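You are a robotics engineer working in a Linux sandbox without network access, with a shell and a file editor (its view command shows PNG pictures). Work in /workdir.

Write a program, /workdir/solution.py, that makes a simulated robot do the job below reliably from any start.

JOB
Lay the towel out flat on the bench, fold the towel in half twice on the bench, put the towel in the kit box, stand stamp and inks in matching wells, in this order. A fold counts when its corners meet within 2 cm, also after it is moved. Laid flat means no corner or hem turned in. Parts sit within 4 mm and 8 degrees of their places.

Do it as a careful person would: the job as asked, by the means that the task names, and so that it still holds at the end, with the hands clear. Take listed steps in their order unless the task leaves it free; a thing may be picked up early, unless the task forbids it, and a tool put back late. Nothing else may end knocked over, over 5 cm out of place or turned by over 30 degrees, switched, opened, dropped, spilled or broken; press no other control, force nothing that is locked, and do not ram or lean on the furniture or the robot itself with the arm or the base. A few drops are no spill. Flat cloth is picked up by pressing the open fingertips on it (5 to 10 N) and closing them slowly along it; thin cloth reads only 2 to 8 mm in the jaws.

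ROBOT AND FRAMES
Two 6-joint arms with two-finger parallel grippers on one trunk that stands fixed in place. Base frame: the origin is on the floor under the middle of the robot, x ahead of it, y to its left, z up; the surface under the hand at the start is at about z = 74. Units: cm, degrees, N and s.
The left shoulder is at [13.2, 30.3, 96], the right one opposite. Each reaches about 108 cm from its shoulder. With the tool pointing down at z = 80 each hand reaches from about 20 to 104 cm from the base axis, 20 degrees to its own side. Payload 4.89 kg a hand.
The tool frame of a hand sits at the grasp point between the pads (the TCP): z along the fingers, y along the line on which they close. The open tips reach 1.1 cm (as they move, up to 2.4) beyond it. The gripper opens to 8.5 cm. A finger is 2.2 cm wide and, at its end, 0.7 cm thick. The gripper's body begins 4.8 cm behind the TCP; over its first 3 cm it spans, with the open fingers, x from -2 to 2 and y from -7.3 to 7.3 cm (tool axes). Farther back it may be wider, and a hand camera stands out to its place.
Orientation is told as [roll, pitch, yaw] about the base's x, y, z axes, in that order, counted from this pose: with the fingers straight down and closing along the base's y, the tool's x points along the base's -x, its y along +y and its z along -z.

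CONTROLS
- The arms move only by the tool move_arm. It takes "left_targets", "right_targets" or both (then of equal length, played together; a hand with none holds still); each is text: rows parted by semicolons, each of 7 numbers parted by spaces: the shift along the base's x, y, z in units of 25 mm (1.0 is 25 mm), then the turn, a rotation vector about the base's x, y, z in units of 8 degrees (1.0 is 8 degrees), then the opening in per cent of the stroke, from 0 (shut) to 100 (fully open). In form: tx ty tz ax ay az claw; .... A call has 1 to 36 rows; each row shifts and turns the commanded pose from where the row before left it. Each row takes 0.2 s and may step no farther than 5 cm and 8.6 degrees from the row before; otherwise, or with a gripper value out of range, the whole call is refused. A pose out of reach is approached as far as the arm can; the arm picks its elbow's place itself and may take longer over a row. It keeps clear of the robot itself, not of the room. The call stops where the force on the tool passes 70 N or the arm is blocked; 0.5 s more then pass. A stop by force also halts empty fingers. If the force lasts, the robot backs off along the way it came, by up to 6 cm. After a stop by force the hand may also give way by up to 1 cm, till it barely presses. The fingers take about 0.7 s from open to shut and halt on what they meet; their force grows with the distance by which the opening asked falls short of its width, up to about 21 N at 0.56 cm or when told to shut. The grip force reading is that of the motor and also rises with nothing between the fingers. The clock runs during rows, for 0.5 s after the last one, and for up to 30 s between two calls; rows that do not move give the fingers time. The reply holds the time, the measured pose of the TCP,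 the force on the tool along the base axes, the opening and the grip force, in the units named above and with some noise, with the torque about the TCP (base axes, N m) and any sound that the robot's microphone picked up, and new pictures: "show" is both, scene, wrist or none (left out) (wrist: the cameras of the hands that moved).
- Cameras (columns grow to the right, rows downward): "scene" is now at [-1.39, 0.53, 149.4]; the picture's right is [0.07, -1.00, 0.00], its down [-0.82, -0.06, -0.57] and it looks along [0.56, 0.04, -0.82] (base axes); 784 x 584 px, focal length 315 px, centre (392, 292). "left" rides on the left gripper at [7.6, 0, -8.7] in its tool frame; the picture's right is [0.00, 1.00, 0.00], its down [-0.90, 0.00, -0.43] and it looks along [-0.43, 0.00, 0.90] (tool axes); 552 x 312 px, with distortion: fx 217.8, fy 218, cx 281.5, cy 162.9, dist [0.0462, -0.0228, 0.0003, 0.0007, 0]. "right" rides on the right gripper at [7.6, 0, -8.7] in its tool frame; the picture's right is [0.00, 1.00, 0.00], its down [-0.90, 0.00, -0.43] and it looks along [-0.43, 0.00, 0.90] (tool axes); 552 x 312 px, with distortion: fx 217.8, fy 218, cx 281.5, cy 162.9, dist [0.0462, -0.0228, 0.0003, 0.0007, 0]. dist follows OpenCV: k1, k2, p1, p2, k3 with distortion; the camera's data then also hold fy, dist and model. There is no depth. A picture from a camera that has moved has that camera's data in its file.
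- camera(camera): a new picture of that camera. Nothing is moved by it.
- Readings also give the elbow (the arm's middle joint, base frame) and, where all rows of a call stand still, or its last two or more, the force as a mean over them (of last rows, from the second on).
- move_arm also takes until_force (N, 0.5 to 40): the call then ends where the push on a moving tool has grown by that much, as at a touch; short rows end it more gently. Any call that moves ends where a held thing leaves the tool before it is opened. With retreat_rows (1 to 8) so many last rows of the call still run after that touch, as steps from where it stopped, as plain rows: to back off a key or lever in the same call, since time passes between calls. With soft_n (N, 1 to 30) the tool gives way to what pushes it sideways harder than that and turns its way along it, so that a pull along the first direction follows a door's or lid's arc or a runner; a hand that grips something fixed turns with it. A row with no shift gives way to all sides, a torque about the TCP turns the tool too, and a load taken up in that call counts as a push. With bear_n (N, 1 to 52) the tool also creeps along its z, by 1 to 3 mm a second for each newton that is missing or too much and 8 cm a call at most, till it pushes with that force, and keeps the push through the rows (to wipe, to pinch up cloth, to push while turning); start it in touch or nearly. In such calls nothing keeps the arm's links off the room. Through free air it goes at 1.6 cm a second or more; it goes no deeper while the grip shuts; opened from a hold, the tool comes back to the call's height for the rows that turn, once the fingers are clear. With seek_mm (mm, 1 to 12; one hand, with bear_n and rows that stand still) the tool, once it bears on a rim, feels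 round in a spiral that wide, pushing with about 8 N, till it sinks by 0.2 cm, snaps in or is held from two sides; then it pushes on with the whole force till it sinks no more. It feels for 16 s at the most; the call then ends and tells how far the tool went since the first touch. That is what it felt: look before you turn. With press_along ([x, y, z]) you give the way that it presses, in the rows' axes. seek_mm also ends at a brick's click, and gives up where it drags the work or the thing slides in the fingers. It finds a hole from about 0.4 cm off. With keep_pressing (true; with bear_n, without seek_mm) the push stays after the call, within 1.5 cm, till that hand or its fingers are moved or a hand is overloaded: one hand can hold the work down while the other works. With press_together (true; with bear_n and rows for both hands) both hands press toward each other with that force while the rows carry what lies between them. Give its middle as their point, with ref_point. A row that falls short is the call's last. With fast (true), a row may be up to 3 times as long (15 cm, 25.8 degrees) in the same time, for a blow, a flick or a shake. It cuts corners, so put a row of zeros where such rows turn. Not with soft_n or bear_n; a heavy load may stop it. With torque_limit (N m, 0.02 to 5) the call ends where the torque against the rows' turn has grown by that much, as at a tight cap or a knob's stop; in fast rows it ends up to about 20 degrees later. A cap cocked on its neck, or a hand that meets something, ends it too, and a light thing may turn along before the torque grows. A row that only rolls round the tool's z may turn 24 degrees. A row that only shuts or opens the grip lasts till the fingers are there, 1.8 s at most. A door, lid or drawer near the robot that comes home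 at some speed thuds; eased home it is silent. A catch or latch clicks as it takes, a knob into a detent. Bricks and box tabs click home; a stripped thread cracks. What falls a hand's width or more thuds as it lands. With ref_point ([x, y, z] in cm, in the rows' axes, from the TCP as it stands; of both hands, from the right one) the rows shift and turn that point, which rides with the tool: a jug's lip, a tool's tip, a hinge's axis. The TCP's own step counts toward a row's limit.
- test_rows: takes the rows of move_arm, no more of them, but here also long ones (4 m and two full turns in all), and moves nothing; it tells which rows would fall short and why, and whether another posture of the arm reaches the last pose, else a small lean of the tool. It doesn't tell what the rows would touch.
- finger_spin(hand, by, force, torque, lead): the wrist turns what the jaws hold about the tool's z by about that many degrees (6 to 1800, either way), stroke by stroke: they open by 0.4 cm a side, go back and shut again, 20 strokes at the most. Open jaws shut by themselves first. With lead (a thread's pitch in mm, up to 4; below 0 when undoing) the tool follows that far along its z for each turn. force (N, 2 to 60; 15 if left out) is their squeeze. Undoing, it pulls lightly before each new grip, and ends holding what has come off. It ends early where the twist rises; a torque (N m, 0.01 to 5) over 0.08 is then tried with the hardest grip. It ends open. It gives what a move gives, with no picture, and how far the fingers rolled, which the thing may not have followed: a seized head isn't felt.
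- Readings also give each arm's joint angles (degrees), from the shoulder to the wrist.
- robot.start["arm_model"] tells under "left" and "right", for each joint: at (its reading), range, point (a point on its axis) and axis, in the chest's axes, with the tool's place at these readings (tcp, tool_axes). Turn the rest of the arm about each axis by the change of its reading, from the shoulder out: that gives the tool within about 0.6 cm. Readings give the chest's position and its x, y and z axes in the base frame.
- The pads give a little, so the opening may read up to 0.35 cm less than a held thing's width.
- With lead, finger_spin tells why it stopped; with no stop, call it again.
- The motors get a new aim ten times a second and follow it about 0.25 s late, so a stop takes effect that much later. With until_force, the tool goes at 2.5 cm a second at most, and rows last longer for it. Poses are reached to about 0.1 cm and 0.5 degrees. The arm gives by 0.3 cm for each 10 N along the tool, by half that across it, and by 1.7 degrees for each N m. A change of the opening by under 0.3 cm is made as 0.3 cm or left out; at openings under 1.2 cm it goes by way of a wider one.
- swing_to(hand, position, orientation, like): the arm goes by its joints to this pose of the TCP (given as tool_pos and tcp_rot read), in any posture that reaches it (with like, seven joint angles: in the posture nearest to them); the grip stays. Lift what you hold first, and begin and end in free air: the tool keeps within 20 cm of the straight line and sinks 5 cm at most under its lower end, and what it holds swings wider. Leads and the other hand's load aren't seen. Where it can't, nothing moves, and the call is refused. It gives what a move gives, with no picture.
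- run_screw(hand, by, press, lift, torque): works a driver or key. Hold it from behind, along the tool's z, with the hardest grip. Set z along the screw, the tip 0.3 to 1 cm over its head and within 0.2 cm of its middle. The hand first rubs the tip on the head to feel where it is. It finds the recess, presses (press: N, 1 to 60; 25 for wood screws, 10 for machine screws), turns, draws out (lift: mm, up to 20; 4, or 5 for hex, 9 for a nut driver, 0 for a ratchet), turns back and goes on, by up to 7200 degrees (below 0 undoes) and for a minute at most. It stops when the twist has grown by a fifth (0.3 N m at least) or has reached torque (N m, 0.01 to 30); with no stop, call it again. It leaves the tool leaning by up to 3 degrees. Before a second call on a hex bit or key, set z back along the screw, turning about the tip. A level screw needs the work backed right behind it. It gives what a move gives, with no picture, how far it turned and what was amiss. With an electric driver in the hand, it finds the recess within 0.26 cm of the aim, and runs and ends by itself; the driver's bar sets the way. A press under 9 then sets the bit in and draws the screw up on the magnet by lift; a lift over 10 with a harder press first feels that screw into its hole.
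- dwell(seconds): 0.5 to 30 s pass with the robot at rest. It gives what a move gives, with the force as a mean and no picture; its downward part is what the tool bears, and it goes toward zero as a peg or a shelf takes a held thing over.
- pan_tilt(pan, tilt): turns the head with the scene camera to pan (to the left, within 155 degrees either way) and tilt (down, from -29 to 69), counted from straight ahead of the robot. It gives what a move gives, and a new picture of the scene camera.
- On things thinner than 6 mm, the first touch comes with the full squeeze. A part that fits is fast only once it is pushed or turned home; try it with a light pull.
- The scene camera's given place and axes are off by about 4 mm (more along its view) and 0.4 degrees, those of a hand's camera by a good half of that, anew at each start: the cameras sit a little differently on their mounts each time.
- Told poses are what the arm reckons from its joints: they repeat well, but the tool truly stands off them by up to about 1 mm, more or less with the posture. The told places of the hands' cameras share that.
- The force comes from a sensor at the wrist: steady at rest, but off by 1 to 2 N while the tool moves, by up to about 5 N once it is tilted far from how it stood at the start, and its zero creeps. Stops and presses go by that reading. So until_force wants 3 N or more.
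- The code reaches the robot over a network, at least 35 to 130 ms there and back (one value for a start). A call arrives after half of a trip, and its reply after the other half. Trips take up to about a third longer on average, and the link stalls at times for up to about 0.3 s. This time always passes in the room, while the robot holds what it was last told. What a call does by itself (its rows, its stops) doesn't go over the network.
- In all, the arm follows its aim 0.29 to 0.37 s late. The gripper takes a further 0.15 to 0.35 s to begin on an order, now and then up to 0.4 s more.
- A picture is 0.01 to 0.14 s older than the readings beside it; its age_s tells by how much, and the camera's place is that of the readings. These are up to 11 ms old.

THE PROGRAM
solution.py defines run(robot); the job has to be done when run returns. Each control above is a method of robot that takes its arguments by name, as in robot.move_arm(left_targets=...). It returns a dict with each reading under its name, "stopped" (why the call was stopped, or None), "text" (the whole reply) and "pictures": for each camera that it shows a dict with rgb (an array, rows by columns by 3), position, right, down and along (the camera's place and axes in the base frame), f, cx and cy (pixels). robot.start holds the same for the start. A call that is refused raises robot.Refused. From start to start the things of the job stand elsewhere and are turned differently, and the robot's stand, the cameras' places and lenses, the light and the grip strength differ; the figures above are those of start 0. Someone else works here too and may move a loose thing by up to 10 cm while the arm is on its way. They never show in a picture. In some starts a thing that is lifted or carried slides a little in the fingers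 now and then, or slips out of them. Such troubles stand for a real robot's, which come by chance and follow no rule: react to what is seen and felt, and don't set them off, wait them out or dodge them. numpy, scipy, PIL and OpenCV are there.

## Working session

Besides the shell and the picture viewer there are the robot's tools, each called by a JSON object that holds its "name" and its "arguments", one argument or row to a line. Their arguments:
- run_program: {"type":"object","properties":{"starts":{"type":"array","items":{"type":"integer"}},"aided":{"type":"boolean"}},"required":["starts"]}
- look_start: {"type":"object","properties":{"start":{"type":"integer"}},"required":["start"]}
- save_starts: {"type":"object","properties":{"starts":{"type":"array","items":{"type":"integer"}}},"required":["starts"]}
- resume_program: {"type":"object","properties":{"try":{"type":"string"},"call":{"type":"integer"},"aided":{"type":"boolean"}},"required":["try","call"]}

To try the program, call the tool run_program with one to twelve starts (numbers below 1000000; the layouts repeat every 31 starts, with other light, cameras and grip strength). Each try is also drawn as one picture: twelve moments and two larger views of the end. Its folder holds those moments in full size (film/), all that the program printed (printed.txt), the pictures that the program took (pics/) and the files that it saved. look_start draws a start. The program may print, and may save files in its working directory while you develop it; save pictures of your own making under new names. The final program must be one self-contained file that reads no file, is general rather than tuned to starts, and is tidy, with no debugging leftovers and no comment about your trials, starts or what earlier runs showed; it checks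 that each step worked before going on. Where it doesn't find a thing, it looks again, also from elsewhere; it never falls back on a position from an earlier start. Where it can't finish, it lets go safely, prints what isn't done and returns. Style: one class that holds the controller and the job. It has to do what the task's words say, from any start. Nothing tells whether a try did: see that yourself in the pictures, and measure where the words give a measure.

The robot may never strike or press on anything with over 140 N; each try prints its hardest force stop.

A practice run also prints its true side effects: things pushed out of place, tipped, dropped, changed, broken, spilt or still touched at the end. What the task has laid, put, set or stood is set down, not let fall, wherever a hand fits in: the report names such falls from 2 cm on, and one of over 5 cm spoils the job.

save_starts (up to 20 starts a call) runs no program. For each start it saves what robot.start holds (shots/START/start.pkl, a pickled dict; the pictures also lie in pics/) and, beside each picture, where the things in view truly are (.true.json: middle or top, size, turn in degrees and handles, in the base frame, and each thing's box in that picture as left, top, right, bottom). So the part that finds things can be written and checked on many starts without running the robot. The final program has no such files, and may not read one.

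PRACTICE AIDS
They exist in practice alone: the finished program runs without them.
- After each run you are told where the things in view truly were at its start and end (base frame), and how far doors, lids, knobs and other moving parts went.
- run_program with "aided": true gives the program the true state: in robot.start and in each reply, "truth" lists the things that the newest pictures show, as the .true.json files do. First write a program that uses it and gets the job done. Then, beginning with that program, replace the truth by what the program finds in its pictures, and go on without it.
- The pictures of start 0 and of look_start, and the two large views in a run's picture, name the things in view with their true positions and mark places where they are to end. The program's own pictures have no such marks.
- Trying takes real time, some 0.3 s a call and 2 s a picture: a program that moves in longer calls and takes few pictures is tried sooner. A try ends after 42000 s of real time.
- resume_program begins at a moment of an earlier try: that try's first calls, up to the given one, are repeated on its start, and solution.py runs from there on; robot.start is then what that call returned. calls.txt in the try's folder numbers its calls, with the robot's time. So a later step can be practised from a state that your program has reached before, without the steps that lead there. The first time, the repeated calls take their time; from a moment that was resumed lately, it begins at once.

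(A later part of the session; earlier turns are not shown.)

```bash
cd /workdir && sed -n '/^19 t/,/^31 t/p' runs/150_*/log.txt | grep -v "^>>" | cut -c1-250; python3 dev/at.py 150_223:13,16,23,29,38,39
```

```text
19 t294 r93 lift_and_lay/pick_up  l[48.4,23.9,80.9,-0.2,7.1,-0.3] F[-0.2,0.7,0.3] w4.6 r[62.9,23.9,81.1,179.3,-6.8,-0.2] F[-0.5,0.8,-0.8] w4.64 
20 t296 r94 lift_and_lay/pick_up  l[48.5,24.1,76.5,-0.3,7.1,0.2] F[-0.3,-0.2,0.8] w4.6 r[63.0,23.9,76.5,179.9,-7.2,0.3] F[-0.7,0.9,-0.3] w4.64 
21 t298 r98 lift_and_lay/pick_up/settle  r[62.9,23.9,74.1,179.9,-7.2,0.2] F[-0.6,0.3,1.6] w4.64 stopped in row 9 (right hand): the force on the tool changed by as much as was asked; the 
22 t301 r104 lift_and_lay/pick_up/settle  l[48.5,24.0,74.0,-0.3,7.1,0.1] F[0.0,0.4,1.3] w4.6 stopped in row 9 (left hand): the force on the tool changed by as much as was asked; the c
23 t301 r105 lift_and_lay/pick_up left 
24 t307 r127 lift_and_lay/pick_up/stroke  l[48.5,24.0,74.2,-0.3,7.2,-0.1] F[0.6,0.3,3.2] w0.24 r[63.0,23.9,74.3,180.0,-6.8,0.3] F[-1.1,0.9,2.0] w0.8 stopped in row 13 (left hand): the force on the tool passed its limit at 70 N (the reading
25 t310 r140 pick_up/stroke/stroke  l[48.6,23.9,74.2,-0.3,7.2,-0.1] F[-0.3,0.1,3.1] w0.24 r[63.0,23.8,74.3,179.9,-6.5,0.3] F[-0.1,1.0,1.4] w0.76 stopped in row 9 (left hand): the force on the tool passed its limit at 70 N (the readings
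26 t312 r150 stroke/stroke/stroke  l[48.6,23.9,74.2,-0.3,7.4,-0.1] F[1.0,-0.2,3.4] w0.24 r[63.0,23.8,74.3,179.7,-6.2,0.3] F[-0.8,1.3,2.2] w0.76 stopped in row 7 (left hand): the force on the tool passed its limit at 76 N (the readings
27 t315 r162 stroke/stroke/stroke  l[48.7,23.9,74.2,-0.3,7.7,-0.1] F[-2.0,0.5,11.3] w0.24 r[63.0,23.9,74.3,179.6,-6.1,0.3] F[-0.8,1.0,2.5] w0.76 stopped in row 10 (left hand): the force on the tool passed its limit at 70 N (the reading
28 t317 r169 lift_and_lay/pick_up  l[48.4,24.0,78.0,-0.3,6.8,-0.2] F[0.1,0.0,-0.3] w0.24 r[63.0,23.9,78.0,179.6,-7.1,-0.2] F[0.0,0.8,-0.8] w0.36 
29 t317 r169 lift_and_lay/pick_up left 
30 t317 r170 lift_and_lay/pick_up right 
31 t319 r177 lift_and_lay/fly  l[48.4,24.0,80.0,-0.3,7.3,0.3] F[-0.1,-0.3,0.1] w0.24 r[62.9,23.9,80.0,180.0,-7.0,0.2] F[-0.1,0.6,-1.3] w0.36 
```

View /workdir/tmp/a.png

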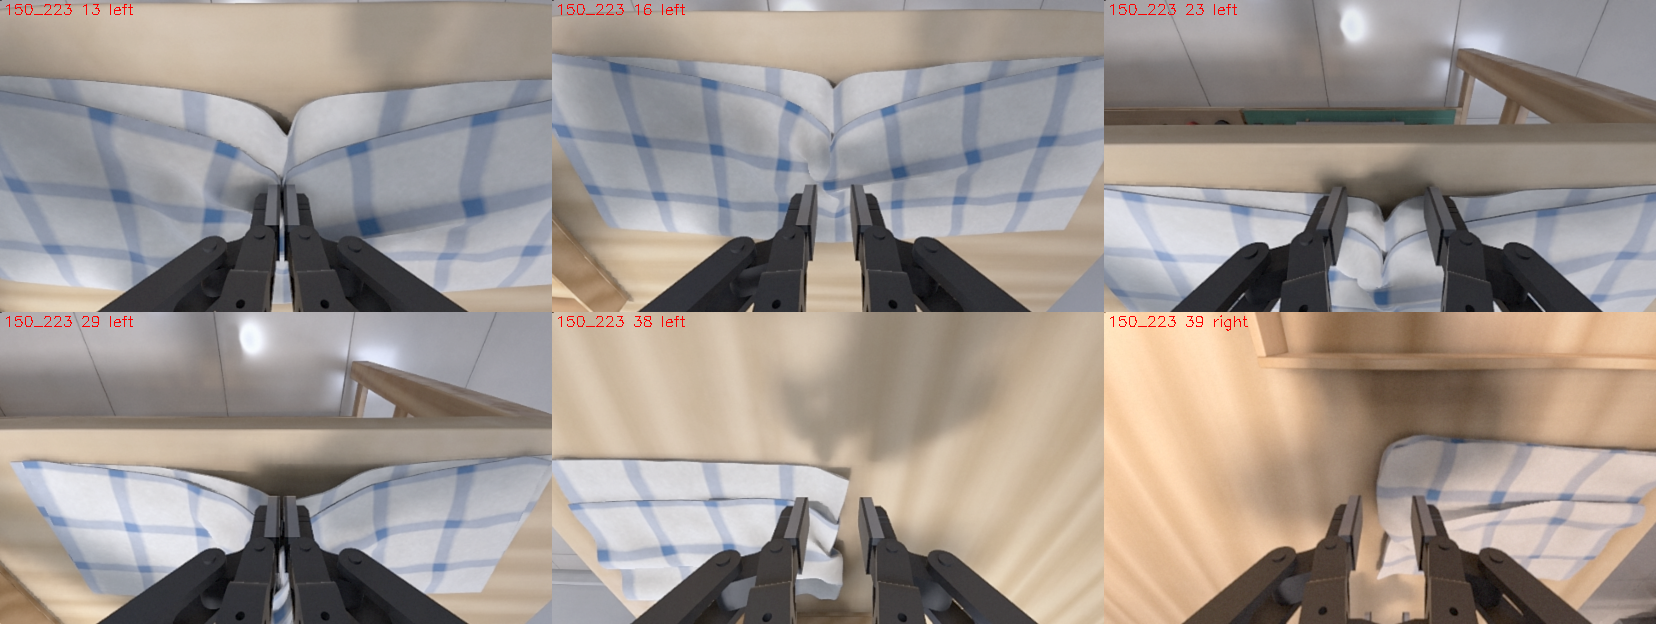

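```bash
cd /workdir && python3 - <<'E'
import sys; sys.path.insert(0,'dev'); from t5 import recs
for r in recs('runs/150_start223'):
    if r[0] in(24,26): print(r[2]['stopped'])
E
grep -h "passed its limit" runs/*/log.txt | grep stroke | cut -c1-150 | head -5
cat >> dev/r2.py <<'E'
def slope(j,deg):
    P={h:j.pose(h) for h in HANDS}; hem=max(j.plan.holds[0],key=lambda h:j.plan.holds[0][h].offset*j.plan.crease.hem); o=P[hem][:3]
    ax=np.append(j.leftward(j.unit((P[hem]-P[OTHER[hem]])[:2])),0); R=Rotation.from_rotvec(ax*deg,degrees=True)
    j.move({h:[np.r_[o+R.apply(p[:3]-o),p[3:]]] for h,p in P.items()},step=1.5); j.call('dwell',seconds=.6)
    k=C_(j)[j.order]; u=j.unit((j.pose(hem)-j.pose(OTHER[hem]))[:3]); d=k-k[1:3].mean(0); log('>> K slope',deg,'len',F_(d@np.cross(ax,u)),'out',F_(d@u),*map(j.width,HANDS))
E
cat > dev/v.py <<'E'
HEM_INSET=0.8; HEM_LEAN=0; OPEN=3.4; CREASE_BITES.update({2:2.8,4:2.8}); BARE=dict(by=3.4,up=2.)
def _sl(j,*a):
    if j.phase=='f2' and not hasattr(j,'sl'):
        j.sl=1; j.picture('scene')
        for d in(15,15,-30): slope(j,d)
around('carry',None,_sl)
@resumed
def run(j):
    plan=j.lift_and_lay(strip(j),j.pinch_ridge); k=C_(j)
    if np.ptp(k[:,:2],axis=0).max()<3: j.lift_and_lay(again(j,plan),j.pinch_crease); K_(j,'boxed')
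E
dev/build.sh dev/harness.py dev/gaps.py dev/saved.py dev/r2.py dev/v.py
```

```text
stopped in row 13 (left hand): the force on the tool passed its limit at 70 N (the readings are from after the stop); the commanded pose is now the measured one
stopped in row 7 (left hand): the force on the tool passed its limit at 76 N (the readings are from after the stop); the commanded pose is now the measured one
24 t307 r127 lift_and_lay/pick_up/stroke  l[48.5,24.0,74.2,-0.3,7.2,-0.1] F[0.6,0.3,3.2] w0.24 r[63.0,23.9,74.3,180.0,-6.8,0.3] F[-1.1,0.9,2.0] w0.8 s
25 t310 r140 pick_up/stroke/stroke  l[48.6,23.9,74.2,-0.3,7.2,-0.1] F[-0.3,0.1,3.1] w0.24 r[63.0,23.8,74.3,179.9,-6.5,0.3] F[-0.1,1.0,1.4] w0.76 stopp
26 t312 r150 stroke/stroke/stroke  l[48.6,23.9,74.2,-0.3,7.4,-0.1] F[1.0,-0.2,3.4] w0.24 r[63.0,23.8,74.3,179.7,-6.2,0.3] F[-0.8,1.3,2.2] w0.76 stoppe
27 t315 r162 stroke/stroke/stroke  l[48.7,23.9,74.2,-0.3,7.7,-0.1] F[-2.0,0.5,11.3] w0.24 r[63.0,23.9,74.3,179.6,-6.1,0.3] F[-0.8,1.0,2.5] w0.76 stopp
```

{"name": "resume_program", "arguments": {
  "try": "147_start223",
  "call": 99,
  "aided": true
}}

```text
start 223: the program ran to its end; ended at 374 s after 53 calls; force stops 0; side effects: none; picture: runs/151_start223/film.png
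truly, at the start (base frame, cm): towel middle [79.7, 32.9, 76.8], its own corners [[80.4, 46.1, 74.1], [85.2, 31.4, 74.1], [64.9, 29.6, 74.1], [82.0, 40.7, 78.9]], 17% lying open; bench top [87.3, -24.5, 74.0], turned -90.0 degrees; kit box top [63.8, -16.2, 74.5], turned -90.0 degrees; dot stamp middle [67.1, -43.4, 77.6], turned -81.0 degrees; red ink pot middle [74.3, -41.4, 76.9], turned -80.0 degrees; yellow ink pot middle [61.3, -43.8, 76.9], turned -80.0 degrees; green ink pot middle [54.8, -45.0, 76.9], turned -80.0 degrees; blue ink pot middle [80.8, -40.2, 76.9], turned -80.0 degrees; ink tray middle [67.8, -42.6, 74.5], turned -80.0 degrees; kit box middle [63.8, -19.5, 75.8], turned -90.0 degrees
truly, at the end (base frame, cm): towel middle [59.5, 8.6, 74.3], its own corners [[48.3, 16.5, 74.6], [47.9, 15.6, 74.1], [47.7, 16.3, 74.2], [47.7, 16.5, 74.4]], 26% lying open; kit box top [63.8, -16.2, 74.5], turned -90.0 degrees; kit box middle [63.8, -19.5, 75.8], turned -90.0 degrees
EXC ow 5 (left hand): the held thing left the tool; the commanded pose is now the measured one
```

```bash
cd /workdir && bash dev/g.sh 151
```

```text
BARE 13 0.48 0.24
PLAN brink [55.8, 23.9, 89.8]>[70,9,0] c1.9 sense 1/1 span 14.3 drop 20.9 [-90,-7,-7,0] [90,7,7,0]
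LIFTED 27 left 0.24 0.2 > 0.24 0.2
K f2.hang 29 len -0.8  0.1 -0.1 -1.3 out -1.5  0.2 -0.2  0.0 at 22.3 16.5 | 3.6/3.7 | top 24.8 w 0.24 0.2
K slope 15 len -1.6  0.1 -0.1 -2.1 out -2.3  0.2 -0.2 -1.2 0.24 0.2
K slope 15 len -3.4  0.1 -0.1 -4.0 out -1.8  0.2 -0.2 -0.6 0.24 0.2
K slope -30 len -0.8  0.2 -0.2 -1.1 out -1.6  0.1 -0.1 -0.6 0.24 0.2
K f2.free 43 len -0.2  0.0  0.0 -0.5 out -0.8 -0.1  0.1 -0.1 at 22.1 15.9 z  0.0  0.1  0.3  0.5 | 0.8/0.9 | top 2.0 w 3.0 3.04
PLAN wall [69.6, 9.8, -0.0]>[74,-16,0] c0.3 sense 1/1 span 14.3 drop 20.9 [-90,0,0,10] [90,0,0,10]
SWEPT 52 left 0.6 0.0
 raise RuntimeError(self.state["stopped"] or "a hand did not get to its place")
timeError: stopped in row 5 (left hand): the held thing left the tool; the commanded pose is now the measured one
2l 5l 7l 8r 13l 16l 17s 23l 26l 27r 30s 42l 43r 44s 51l 52r 
```

```bash
cd /workdir && python3 dev/at.py 151_223:16,23,27,42,43,51 && grep -E "^(1|13|24|29|43|53) t" runs/151_*/log.txt | cut -c1-30
```

```text
1 t250 r1 find_towel/look_at/t
13 t285 r77 lift_and_lay left 
24 t321 r203 lift_and_lay/pick
29 t332 r253 lift_and_lay/fly/
43 t354 r364 lift_and_lay righ
53 t374 r424 lift_and_lay/fly 
```

View /workdir/tmp/a.png

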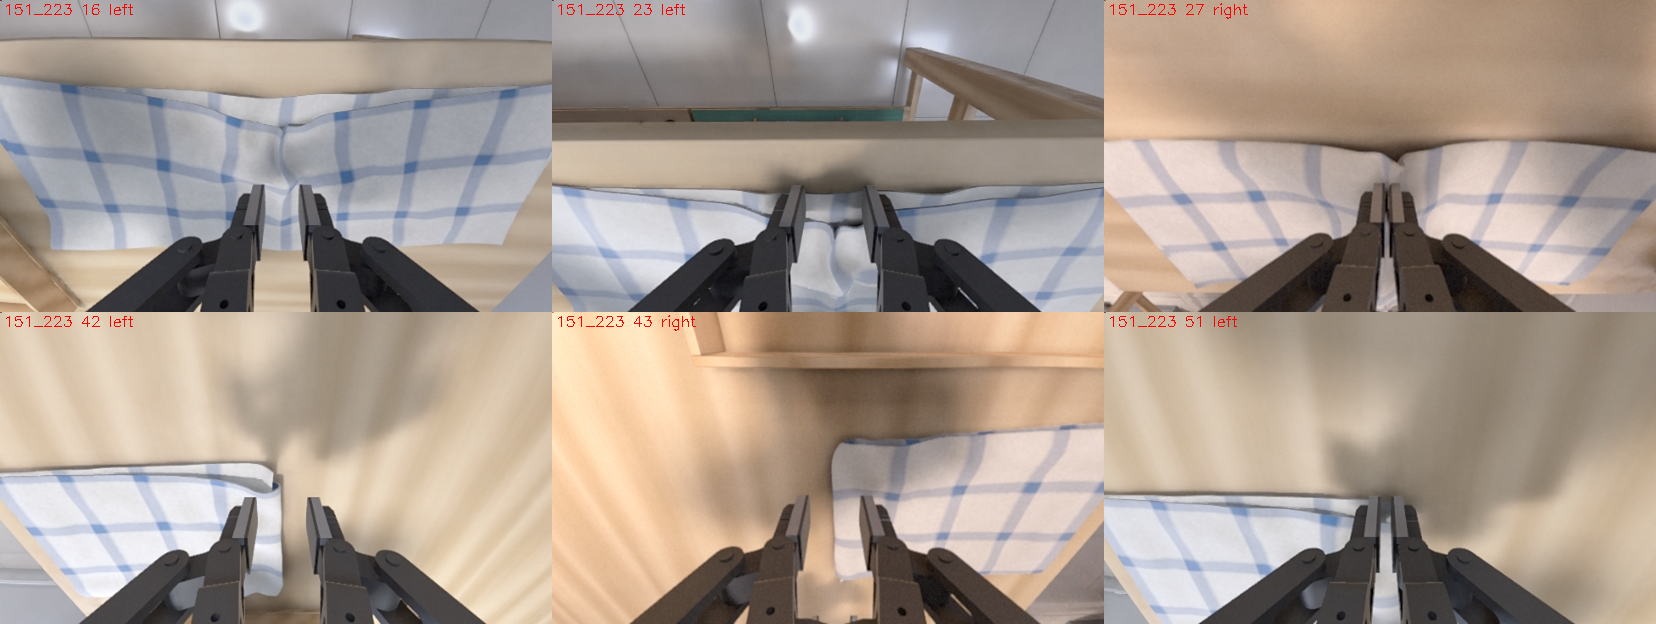

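```bash
cd /workdir && cat dev/ed.py && cat > tmp/e.py <<'E'
import sys; sys.path.insert(0,'dev'); from ed import *
H,F,T='src/00_head.py','src/60_fold.py','src/50_towel_hold.py'
sub(H,"HEM_INSET, HEM_LEAN = 1.0, 21   # of the fingers that have to catch the lower of two hems\n",
"HEM_INSETS = {2: 0.7, 4: 0.0}   # of a pinch on the inner layer's hem, by the towel's layers\nBARING = 3.8                    # how far the outer layer is drawn off that hem\n")
sub(H,"{1: 2.3, 2: 2.2, 4: 6.3}","{1: 2.3, 2: 2.1, 4: 2.8}")
sub(H,"FOURFOLD = 0.285                # jaws wider than this hold four layers\nWEDGED = 0.62                   # jaws wider than this have cloth standing across them\n","")
sub(T,'''        if self.send(rows, bear_n=force)["stopped"] and during > 3:
''','''        stopped = self.send(rows, bear_n=force)["stopped"]
        if stopped and during > 3 and any(abs(self.width(hand) - opening) > 1.2 for hand in ways):
''')
sub(F,"return self.changed(self.second_crease(shape, crease.heading), sense=np.sign(missing @ [1, -1, 1, -1]))",
"crease = self.out_to_hem(self.crease_of(shape, crease.heading, 2), shape)\n        return self.changed(crease, sense=np.sign(missing @ [1, -1, 1, -1]))")
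method(F,'second_crease','''    def out_to_hem(self, crease, shape):
        """The crease, made longer so that it ends on the hem."""
        out = crease.hem * self.toward(crease.heading + 90)
        more = self.rim(shape, crease.middle + crease.span / 2 * out, out) - HEM_INSETS[crease.layers]
        return self.changed(crease, middle=crease.middle + more / 2 * out, span=crease.span + more,
                            sidestep=crease.sidestep + crease.hem * more / 2)

    def rim(self, shape, point, out):
        """How far out an outline passes a point."""
        along, across = ((shape.outline[~shape.cut] - point) @ np.column_stack([self.leftward(out), out])).T
        across = across[(abs(along) < 2.5) & (abs(across) < 6)]
        if not len(across):
            raise RuntimeError("the towel is not where it was")
        return float(np.median(across))
''')
sub(F,'''        return self.changed(self.crease_of(shape, plan.berth.heading, 4), hem=plan.sense, sidestep=-1.2 * plan.sense)''',
'''        crease = self.crease_of(shape, plan.berth.heading, 4)
        return self.out_to_hem(self.changed(crease, hem=plan.sense, sidestep=-0.4 * plan.sense), shape)''')
sub(F,'''        """The ways to pinch one end of a crease, with the fingers leaning along it.

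        At the strip's hems they had best lean outward, so that their edges bear on both rims.
        """
        wish, slack = (-HEM_LEAN, 14) if crease.layers == 2 and end == crease.hem else (0, 20)
''','''        """The ways to pinch one end of a crease, with the fingers leaning along it."""
        slack = 14 if crease.layers > 1 and end == crease.hem else 20
''')
sub(F,"cost=((lean - wish) / slack) ** 2","cost=(lean / slack) ** 2")
method(F,'pick_up','''    def pick_up(self, plan, grasp):
        """Bring the hands over a crease and grasp it."""
        crease, grips = plan.crease, plan.holds[0]
        stands = {hand: grip.pose for hand, grip in grips.items()}
        if crease.layers > 1:
            hand = max(grips, key=lambda hand: grips[hand].offset * crease.hem)
            stands[hand] = self.stand_on_inner(hand, stands[hand], crease)
        self.travel({hand: self.aside(hand, stand) for hand, stand in stands.items()}, opening=RIDGE_OPENING)
        self.go({hand: [self.shifted(stand, z=BENCH_Z + 7)] for hand, stand in stands.items()})
        grasp(stands, crease)

    def stand_on_inner(self, hand, pose, crease):
        """The pose in which to pinch the inner layer alone: squeezed with the outer, it slips."""
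        out = crease.hem * self.toward(crease.heading + 90)
        if crease.layers == 2:
            self.bare_hem(hand, self.shifted(pose, -out), out)
        self.travel({hand: self.overhead(hand, pose[:2], pose[3])}, over=BENCH_Z + 6, opening=STROKE)
        shape = self.silhouette([self.picture(hand)], pose, 13, 0.07)
        inset = HEM_INSETS[crease.layers] + np.interp(pose[4:6] @ out, (-21, 0, 21), (0.4, 0, -0.7))
        return self.shifted(pose, (self.rim(shape, pose[:2], out) - inset) * out)

    def bare_hem(self, hand, pose, out):
        """Nip up the top layer and draw it back from the hem below it."""
        for opening in (2.6, 3.2, 3.8):
            self.touch_down({hand: pose}, {hand: opening})
            self.stroke({hand: np.zeros(2)}, 0.0, 8, (3, 5, 3))
            self.move({hand: self.arc(pose, self.shifted(pose, -BARING * out), ((0, 2.2), (0.7, 2.2), (1, 0.8)))},
                      step=1.0)
            held = self.width(hand) > FIRM
            self.set_jaws([hand], 2.0)
            self.lift([hand], 5, step=1.5)
            if held:
                return
        raise RuntimeError("the towel's top layer could not be drawn back")
''')
sub(F,'''        self.go({hand: [self.shifted(grip.pose, z=height)] for hand, grip in plan.holds[0].items()}, step=1.0)
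''','''        self.go({hand: [self.at(self.pose(hand), height, grip.pose[3], grip.pose[4:6])]
                 for hand, grip in plan.holds[0].items()}, step=1.0)
''')
sub(F,'''        stretch = TAUTNESS / 2 * (paths["left"] - paths["right"]) * [1, 1, 0, 0, 0, 0]
''','''        share = TAUTNESS + self.gap(*map(self.pose, HANDS)) / plan.crease.span - 1
        stretch = share / 2 * (paths["left"] - paths["right"]) * [1, 1, 0, 0, 0, 0]
''')
sub(F,'''        for hand in poses:
            self.stroke({hand: way}, 0.0, RIDGE_FORCE, (4, 9, 3), PAD_THICKNESS)''','''        self.stroke(dict.fromkeys(poses, way), 0.0, RIDGE_FORCE, (4, 9, 3), PAD_THICKNESS)''')
sub(H,"PAD_THICKNESS = 0.4","PAD_THICKNESS = 0.3")
E
python3 tmp/e.py && cat > dev/r3.py <<'E'
pics=lambda j:[j.picture(h) for h in HANDS]
def _sw(j,*a):
    if j.phase!='f1': pics(j); log('>> SWEPT',j.n,j.phase,*map(j.width,HANDS))
around('pinch_crease',None,_sw); around('pinch_ridge',None,_sw)
around('stand_on_inner',None,lambda j,r,h,p,c:log('>> BARE',j.n,h,'moved %.1f'%((r-p)[:2]@j.toward(c.heading+90)*c.hem)))
def strip(j,near=(56.,24)):
    j.towel_near=np.array(near); s=j.find_towel(); k=C_(j); j.inner=np.array([k[i,2]<k[3-i,2] or k[i,2]==k[3-i,2] and i<2 for i in range(4)])
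    c=j.crease_of(s,90,2); s=j.scan_strip(s,c); return j.changed(j.out_to_hem(j.crease_of(s,c.heading,2),s),sense=1)
E
cat > dev/v.py <<'E'
@resumed
def run(j):
    j.box_towel(j.fold_across(strip(j)))
E
dev/build.sh dev/harness.py dev/gaps.py dev/saved.py dev/r3.py dev/v.py
```

```text
def sub(f,a,b):
    f='/workdir/src/'+f if '/' not in f else f
    s=open(f).read(); assert s.count(a)==1,(f,a,s.count(a)); open(f,'w').write(s.replace(a,b))
def method(f,name,new):
    import re
    f='/workdir/src/'+f; s=open(f).read()
    m=re.search(r'(    @staticmethod\n)?    def '+name+r'\(.*?\n(?=\n    (def |@|# ---)|\n*\Z)',s,re.S); assert m,name
    rest=s[m.end():]
    open(f,'w').write(s[:m.start()]+(new.strip('\n')+'\n'+rest if new else rest[1:]))
Traceback (most recent call last):
  File "/workdir/tmp/e.py", line 13, in <module>
    method(F,'second_crease','''    def out_to_hem(self, crease, shape):
    ~~~~~~^^^^^^^^^^^^^^^^^^^^^^^^^^^^^^^^^^^^^^^^^^^^^^^^^^^^^^^^^^^^^^
            """The crease, made longer so that it ends on the hem."""
            ^^^^^^^^^^^^^^^^^^^^^^^^^^^^^^^^^^^^^^^^^^^^^^^^^^^^^^^^^
    ...<11 lines>...
            return float(np.median(across))
            ^^^^^^^^^^^^^^^^^^^^^^^^^^^^^^^
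    ''')
    ^^^^
  File "/workdir/dev/ed.py", line 6, in method
    f='/workdir/src/'+f; s=open(f).read()
                           ~~~~^^^
FileNotFoundError: [Errno 2] No such file or directory: '/workdir/src/src/60_fold.py'
cat: dev/r3.py: No such file or directory
```

```bash
cd /workdir && diff -rq src src_bak_142; cp src_bak_142/*.py src/ && sed -i "s#'src/#'#g" tmp/e.py && python3 tmp/e.py && cat > dev/r3.py <<'E'
pics=lambda j:[j.picture(h) for h in HANDS]
def _sw(j,*a):
    if j.phase!='f1': pics(j); log('>> SWEPT',j.n,j.phase,*map(j.width,HANDS))
around('pinch_crease',None,_sw); around('pinch_ridge',None,_sw)
around('stand_on_inner',None,lambda j,r,h,p,c:log('>> BARE',j.n,h,'moved %.1f'%((r-p)[:2]@j.toward(c.heading+90)*c.hem)))
def strip(j,near=(56.,24)):
    j.towel_near=np.array(near); s=j.find_towel(); k=C_(j); j.inner=np.array([k[i,2]<k[3-i,2] or k[i,2]==k[3-i,2] and i<2 for i in range(4)])
    c=j.crease_of(s,90,2); s=j.scan_strip(s,c); return j.changed(j.out_to_hem(j.crease_of(s,c.heading,2),s),sense=1)
E
dev/build.sh dev/harness.py dev/gaps.py dev/saved.py dev/r3.py dev/v.py
```

```text
Files src/00_head.py and src_bak_142/00_head.py differ
Files src/50_towel_hold.py and src_bak_142/50_towel_hold.py differ
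Files src/60_fold.py and src_bak_142/60_fold.py differ
```

{"name": "resume_program", "arguments": {
  "try": "147_start223",
  "call": 99,
  "aided": true
}}

```text
start 223: the program ran to its end; ended at 336 s after 33 calls; force stops 0; side effects: none; picture: runs/152_start223/film.png
truly, at the start (base frame, cm): towel middle [79.7, 32.9, 76.8], its own corners [[80.4, 46.1, 74.1], [85.2, 31.4, 74.1], [64.9, 29.6, 74.1], [82.0, 40.7, 78.9]], 17% lying open; bench top [87.3, -24.5, 74.0], turned -90.0 degrees; kit box top [63.8, -16.2, 74.5], turned -90.0 degrees; dot stamp middle [67.1, -43.4, 77.6], turned -81.0 degrees; red ink pot middle [74.3, -41.4, 76.9], turned -80.0 degrees; yellow ink pot middle [61.3, -43.8, 76.9], turned -80.0 degrees; green ink pot middle [54.8, -45.0, 76.9], turned -80.0 degrees; blue ink pot middle [80.8, -40.2, 76.9], turned -80.0 degrees; ink tray middle [67.8, -42.6, 74.5], turned -80.0 degrees; kit box middle [63.8, -19.5, 75.8], turned -90.0 degrees
truly, at the end (base frame, cm): towel middle [60.6, 9.3, 74.8], its own corners [[49.2, 10.7, 75.1], [53.8, 14.6, 74.1], [49.4, 19.3, 74.1], [48.3, 17.2, 74.1]], 25% lying open; bench top [87.3, -24.5, 74.0], turned -90.0 degrees; kit box top [63.8, -16.2, 74.5], turned -90.0 degrees; dot stamp middle [67.1, -43.4, 77.6], turned -81.0 degrees; red ink pot middle [74.3, -41.4, 76.9], turned -80.0 degrees; yellow ink pot middle [61.3, -43.8, 76.9], turned -80.0 degrees; green ink pot middle [54.8, -45.0, 76.9], turned -80.0 degrees; blue ink pot middle [80.8, -40.2, 76.9], turned -80.0 degrees; kit box middle [63.8, -19.5, 75.8], turned -90.0 degrees; ink tray middle [67.8, -42.6, 74.5], turned -80.0 degrees
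EXC RuntimeError: truly bad
```

```bash
cd /workdir && bash dev/g.sh 152
```

```text
PLAN brink [55.8, 23.9, 89.7]>[70,9,0] c2.0 sense 1/1 span 14.4 drop 21.6 [-90,-7,-7,30] [90,7,7,30]
BARE 18 left moved -1.6
SWEPT 26 f2 0.24 0.6
K f2.hang 28 len -1.6 -0.6  0.6 -0.4 out -2.7  1.0 -1.0 -7.6 at 21.7 17.6 | 10.8/10.8 | top 25.4 w 0.24 0.28
K f2.see 33 len -4.9 -0.6  0.6 -0.4 out -3.6  1.1 -1.1 -7.6 at 21.5 17.9 z  0.0  0.0  0.0  1.0 | 8.6/8.7 | top 4.2 w 8.52 5.0
 if j.bad: raise RuntimeError('truly bad')
timeError: truly bad
2l 5l 7l 8r 9s 18l 25l 26r 33l 
```

```bash
cd /workdir && python3 dev/at.py 152_223:18,25,26,33 && grep -E "^(1[0-7]|2[23]) t" runs/152_*/log.txt | cut -c1-140
```

```text
10 t272 r22 bare_hem/touch_down/travel  l[49.6,23.9,76.7,-0.2,6.7,-0.1] F[0.2,-0.3,0.3] w2.6 
11 t274 r26 bare_hem/touch_down/settle  l[49.6,24.0,74.4,-0.2,6.8,-0.1] F[-0.1,-0.3,2.1] w2.6 stopped in row 9 (left hand): the force on the
12 t278 r38 stand_on_inner/bare_hem/stroke  l[49.6,24.0,74.4,-0.2,6.9,0.2] F[-0.1,-0.1,4.3] w0.24 
13 t280 r46 pick_up/stand_on_inner/bare_hem  l[53.3,23.9,74.5,-0.1,7.1,-0.3] F[-0.1,-0.2,0.9] w0.24 
14 t282 r50 stand_on_inner/bare_hem/set_jaws  l[53.3,23.9,74.5,-0.1,7.1,-0.3] F[0.1,-0.2,0.8] w2.04 
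15 t284 r53 stand_on_inner/bare_hem/lift  l[53.3,23.9,79.5,-0.1,7.1,-0.3] F[0.2,0.0,0.1] w2.04 
16 t287 r56 stand_on_inner/travel/make_way  r[48.0,-38.0,100.0,-0.0,-0.1,0.1] F[-0.1,0.9,0.0] w8.52 
17 t289 r56 pick_up/stand_on_inner/travel  l[56.1,24.0,87.9,-0.7,0.0,0.1] F[0.1,-0.1,0.0] w8.52 
22 t300 r66 pick_up/pinch_ridge/settle  l[50.2,24.0,74.1,-0.0,7.1,0.0] F[-0.7,-0.1,1.2] w4.24 stopped in row 9 (left hand): the force on the
23 t302 r73 pick_up/pinch_ridge/settle  r[62.9,23.9,74.1,179.9,-7.0,0.0] F[-0.3,0.8,1.3] w4.24 stopped in row 9 (right hand): the force on t
```

View /workdir/tmp/a.png

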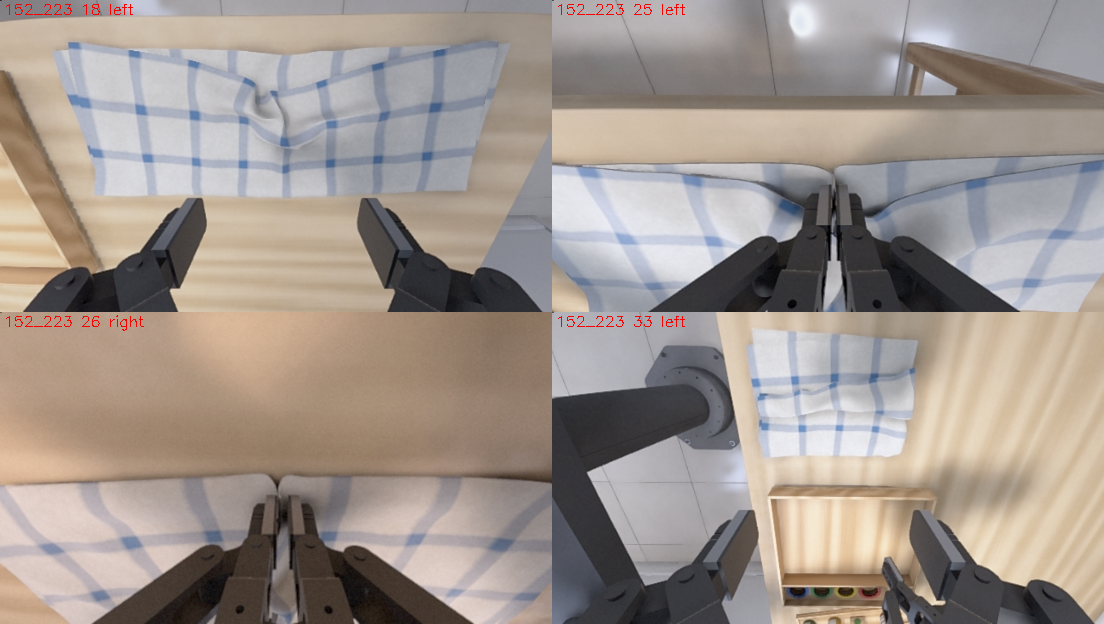

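```bash
cd /workdir && cat > dev/top.py <<'E'
# rectified views with a 1 cm ruler: python3 dev/top.py X,Y,HALF 152_223:18 ...
import sys,json,glob,pickle,numpy as np,cv2
sys.path.insert(0,'dev'); from t5 import recs
ims=[]
for a in sys.argv[1:]:
    if ':' not in a: X,Y,h=map(float,a.split(',')); continue
    r,n=a.split(':'); d='runs/%s_start%s'%tuple(r.split('_')); n=int(n); S=list(recs(d))
    K=np.array([s for s in S if s[0]==n][0][3].get('towel',{}).get('own_corners',[]))
    cams=[s[0] for s in S if s[1] in('camera','pan_tilt')]; P=sorted(glob.glob(d+'/pics/*.png'))[-len(cams):]
    p=P[max(i for i,c in enumerate(cams) if c<=n)]; J=json.load(open(p[:-4]+'.json')); im=cv2.imread(p)
    A=np.array([J['right'],J['down'],J['along']]); c=np.array([X,Y]) if X else np.round(J['position'][:2]); N=400; s=N/2/h
    g=np.dstack([*np.mgrid[c[0]+h:c[0]-h:N*1j,c[1]+h:c[1]-h:N*1j],np.full((N,N),74.25)])
    pr=lambda X:cv2.projectPoints(((X.reshape(-1,3)-J['position'])@A.T),np.zeros(3),np.zeros(3),np.array([[J['f'],0,J['cx']-.5],[0,J.get('fy',J['f']),J['cy']-.5],[0,0,1]]),np.array(J.get('dist',[0]*5),float))[0]
    o=cv2.remap(im,pr(g).reshape(N,N,2).astype('f'),None,cv2.INTER_CUBIC)
    for k in K: cv2.circle(o,(int((c[1]+h-k[1])*s),int((c[0]+h-k[0])*s)),3,(255,0,255))
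    for x in range(int(c[0]-h),int(c[0]+h)+1):
        v=int((c[0]+h-x)*s); cv2.line(o,(N//2-2,v),(N//2+2,v),(0,0,255))
        if x%5==0: cv2.putText(o,str(x),(N//2+4,v+4),0,.35,(0,0,255))
    cv2.putText(o,a,(3,12),0,.45,(0,0,0)); ims.append(o)
m=min(len(ims),4)
while len(ims)%m: ims.append(0*ims[0])
cv2.imwrite('tmp/a.png',np.vstack([np.hstack(ims[i:i+m]) for i in range(0,len(ims),m)]))
E
cat > tmp/e.py <<'E'
import sys; sys.path.insert(0,'dev'); from ed import *
H,F='00_head.py','60_fold.py'
sub(H,"BARING = 3.8 ","BARING = 2.0 ")
sub(F,"self.bare_hem(hand, self.shifted(pose, -out), out)","self.bare_hem(hand, self.shifted(pose, -6 * out), out)")
sub(F,"((0, 2.2), (0.7, 2.2), (1, 0.8))","((0, 2.6), (0, 2.7), (1, 2.2), (1, 0.7))")
E
python3 tmp/e.py && dev/build.sh dev/harness.py dev/gaps.py dev/saved.py dev/r3.py dev/v.py
```

```text
(no output)
```

{"name": "resume_program", "arguments": {
  "try": "147_start223",
  "call": 99,
  "aided": true
}}

```text
start 223: the program ran to its end; ended at 336 s after 33 calls; force stops 0; side effects: none; picture: runs/153_start223/film.png
truly, at the start (base frame, cm): towel middle [79.7, 32.9, 76.8], its own corners [[80.4, 46.1, 74.1], [85.2, 31.4, 74.1], [64.9, 29.6, 74.1], [82.0, 40.7, 78.9]], 17% lying open; bench top [87.3, -24.5, 74.0], turned -90.0 degrees; kit box top [63.8, -16.2, 74.5], turned -90.0 degrees; dot stamp middle [67.1, -43.4, 77.6], turned -81.0 degrees; red ink pot middle [74.3, -41.4, 76.9], turned -80.0 degrees; yellow ink pot middle [61.3, -43.8, 76.9], turned -80.0 degrees; green ink pot middle [54.8, -45.0, 76.9], turned -80.0 degrees; blue ink pot middle [80.8, -40.2, 76.9], turned -80.0 degrees; ink tray middle [67.8, -42.6, 74.5], turned -80.0 degrees; kit box middle [63.8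, -19.5, 75.8], turned -90.0 degrees
truly, at the end (base frame, cm): towel middle [60.6, 10.3, 74.4], its own corners [[50.5, 19.0, 74.5], [52.2, 20.8, 74.1], [49.9, 20.0, 74.1], [48.5, 17.6, 74.1]], 28% lying open; bench top [87.3, -24.5, 74.0], turned -90.0 degrees; kit box top [63.8, -16.2, 74.5], turned -90.0 degrees; dot stamp middle [67.1, -43.4, 77.6], turned -81.0 degrees; red ink pot middle [74.3, -41.4, 76.9], turned -80.0 degrees; yellow ink pot middle [61.3, -43.8, 76.9], turned -80.0 degrees; green ink pot middle [54.8, -45.0, 76.9], turned -80.0 degrees; blue ink pot middle [80.8, -40.2, 76.9], turned -80.0 degrees; kit box middle [63.8, -19.5, 75.8], turned -90.0 degrees; ink tray middle [67.8, -42.6, 74.5], turned -80.0 degrees
EXC RuntimeError: truly bad
```

```bash
cd /workdir && bash dev/g.sh 153; python3 dev/top.py 56,24,13 153_223:7 152_223:18 153_223:18
```

```text
PLAN brink [55.8, 23.9, 89.8]>[70,9,0] c2.0 sense 1/1 span 14.4 drop 21.6 [-90,-7,-7,30] [90,7,7,30]
BARE 18 left moved -1.6
SWEPT 26 f2 0.48 0.72
K f2.hang 28 len -3.1 -0.6  0.6 -1.7 out  1.8  1.1 -1.1  0.4 at 21.7 17.4 | 3.0/4.8 | top 26.5 w 0.36 0.48
K f2.see 33 len -3.0 -0.7  0.7 -1.3 out  2.0  1.2 -1.2  0.2 at 21.1 18.4 z  0.0  0.0  0.0  0.4 | 4.9/4.9 | top 2.3 w 8.52 4.96
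 if j.bad: raise RuntimeError('truly bad')
timeError: truly bad
2l 5l 7l 8r 9s 18l 25l 26r 33l 
```

View /workdir/tmp/a.png

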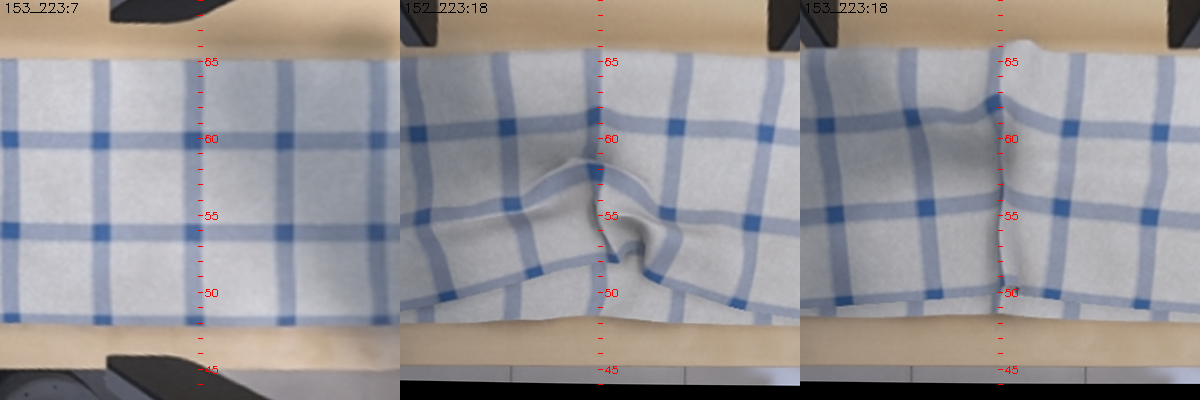

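```bash
cd /workdir && cat > dev/off.py <<'E'
import sys,json,glob,pickle,numpy as np,cv2,runpy
sys.path.insert(0,'/workdir/dev'); from t5 import recs
from types import SimpleNamespace
import core; from core import *
np.set_printoptions(precision=2,suppress=True,linewidth=170)
def load(run,n):
    """the job as it was at call n, and the picture of that call"""
    d='/workdir/runs/%s_start%s'%tuple(run.split('_')); S=list(recs(d)); r=[s for s in S if s[0]==n][0]
    j=KitJob(SimpleNamespace(start=r[2])); fs=sorted(glob.glob(d+'/ctx*.pkl')); vars(j).update(pickle.load(open(([f for f in fs if int(f[-7:-4])<=n] or fs[:1])[-1],'rb')))
    cams=[s[0] for s in S if s[1] in('camera','pan_tilt')]; p=sorted(glob.glob(d+'/pics/*.png'))[-len(cams):][max(i for i,c in enumerate(cams) if c<=n)]
    J=json.load(open(p[:-4]+'.json')); J['rgb']=cv2.imread(p)[...,::-1]; j.truth=r[3]
    return j,j.prepared(p[:-4].split('_')[-1],J)
E
python3 - <<'E'
import sys; sys.path.insert(0,'/workdir/dev'); from off import *
j,p=load('153_223',18); s=j.silhouette([p],np.array([48.6,24]),13,.07); o=s.outline[(s.outline[:,0]<53)&~s.cut]; print(o[::12].T,j.mount_error,j.bench.edges,j.on_bench(np.array([[48.,24],[49,24]])))
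L=j.cloth_layers(p).rgb; cv2.imwrite('tmp/a.png',np.hstack([np.clip(p.rgb[:130,150:420,::-1],0,255),255*L[:130,150:420]*[1,1,0]]).astype('u1').repeat(2,0).repeat(2,1))
E
```

```text
[[49.32 49.32 49.32 49.32 49.32 49.32 49.32 49.32 49.32 49.32 49.32]
 [36.49 34.09 31.69 29.29 26.89 24.49 22.09 19.69 17.29 14.89 12.49]] {'left': array([0., 0., 0.]), 'right': array([-0.05, -0.01, -0.2 ]), 'scene': array([0., 0., 0.])} [(array([1., 0.]), np.float64(127.75)), (array([0., 1.]), np.float64(53.75)), (array([-1.,  0.]), np.float64(-45.75)), (array([-0., -1.]), np.float64(102.25))] [2.25 3.25]
```

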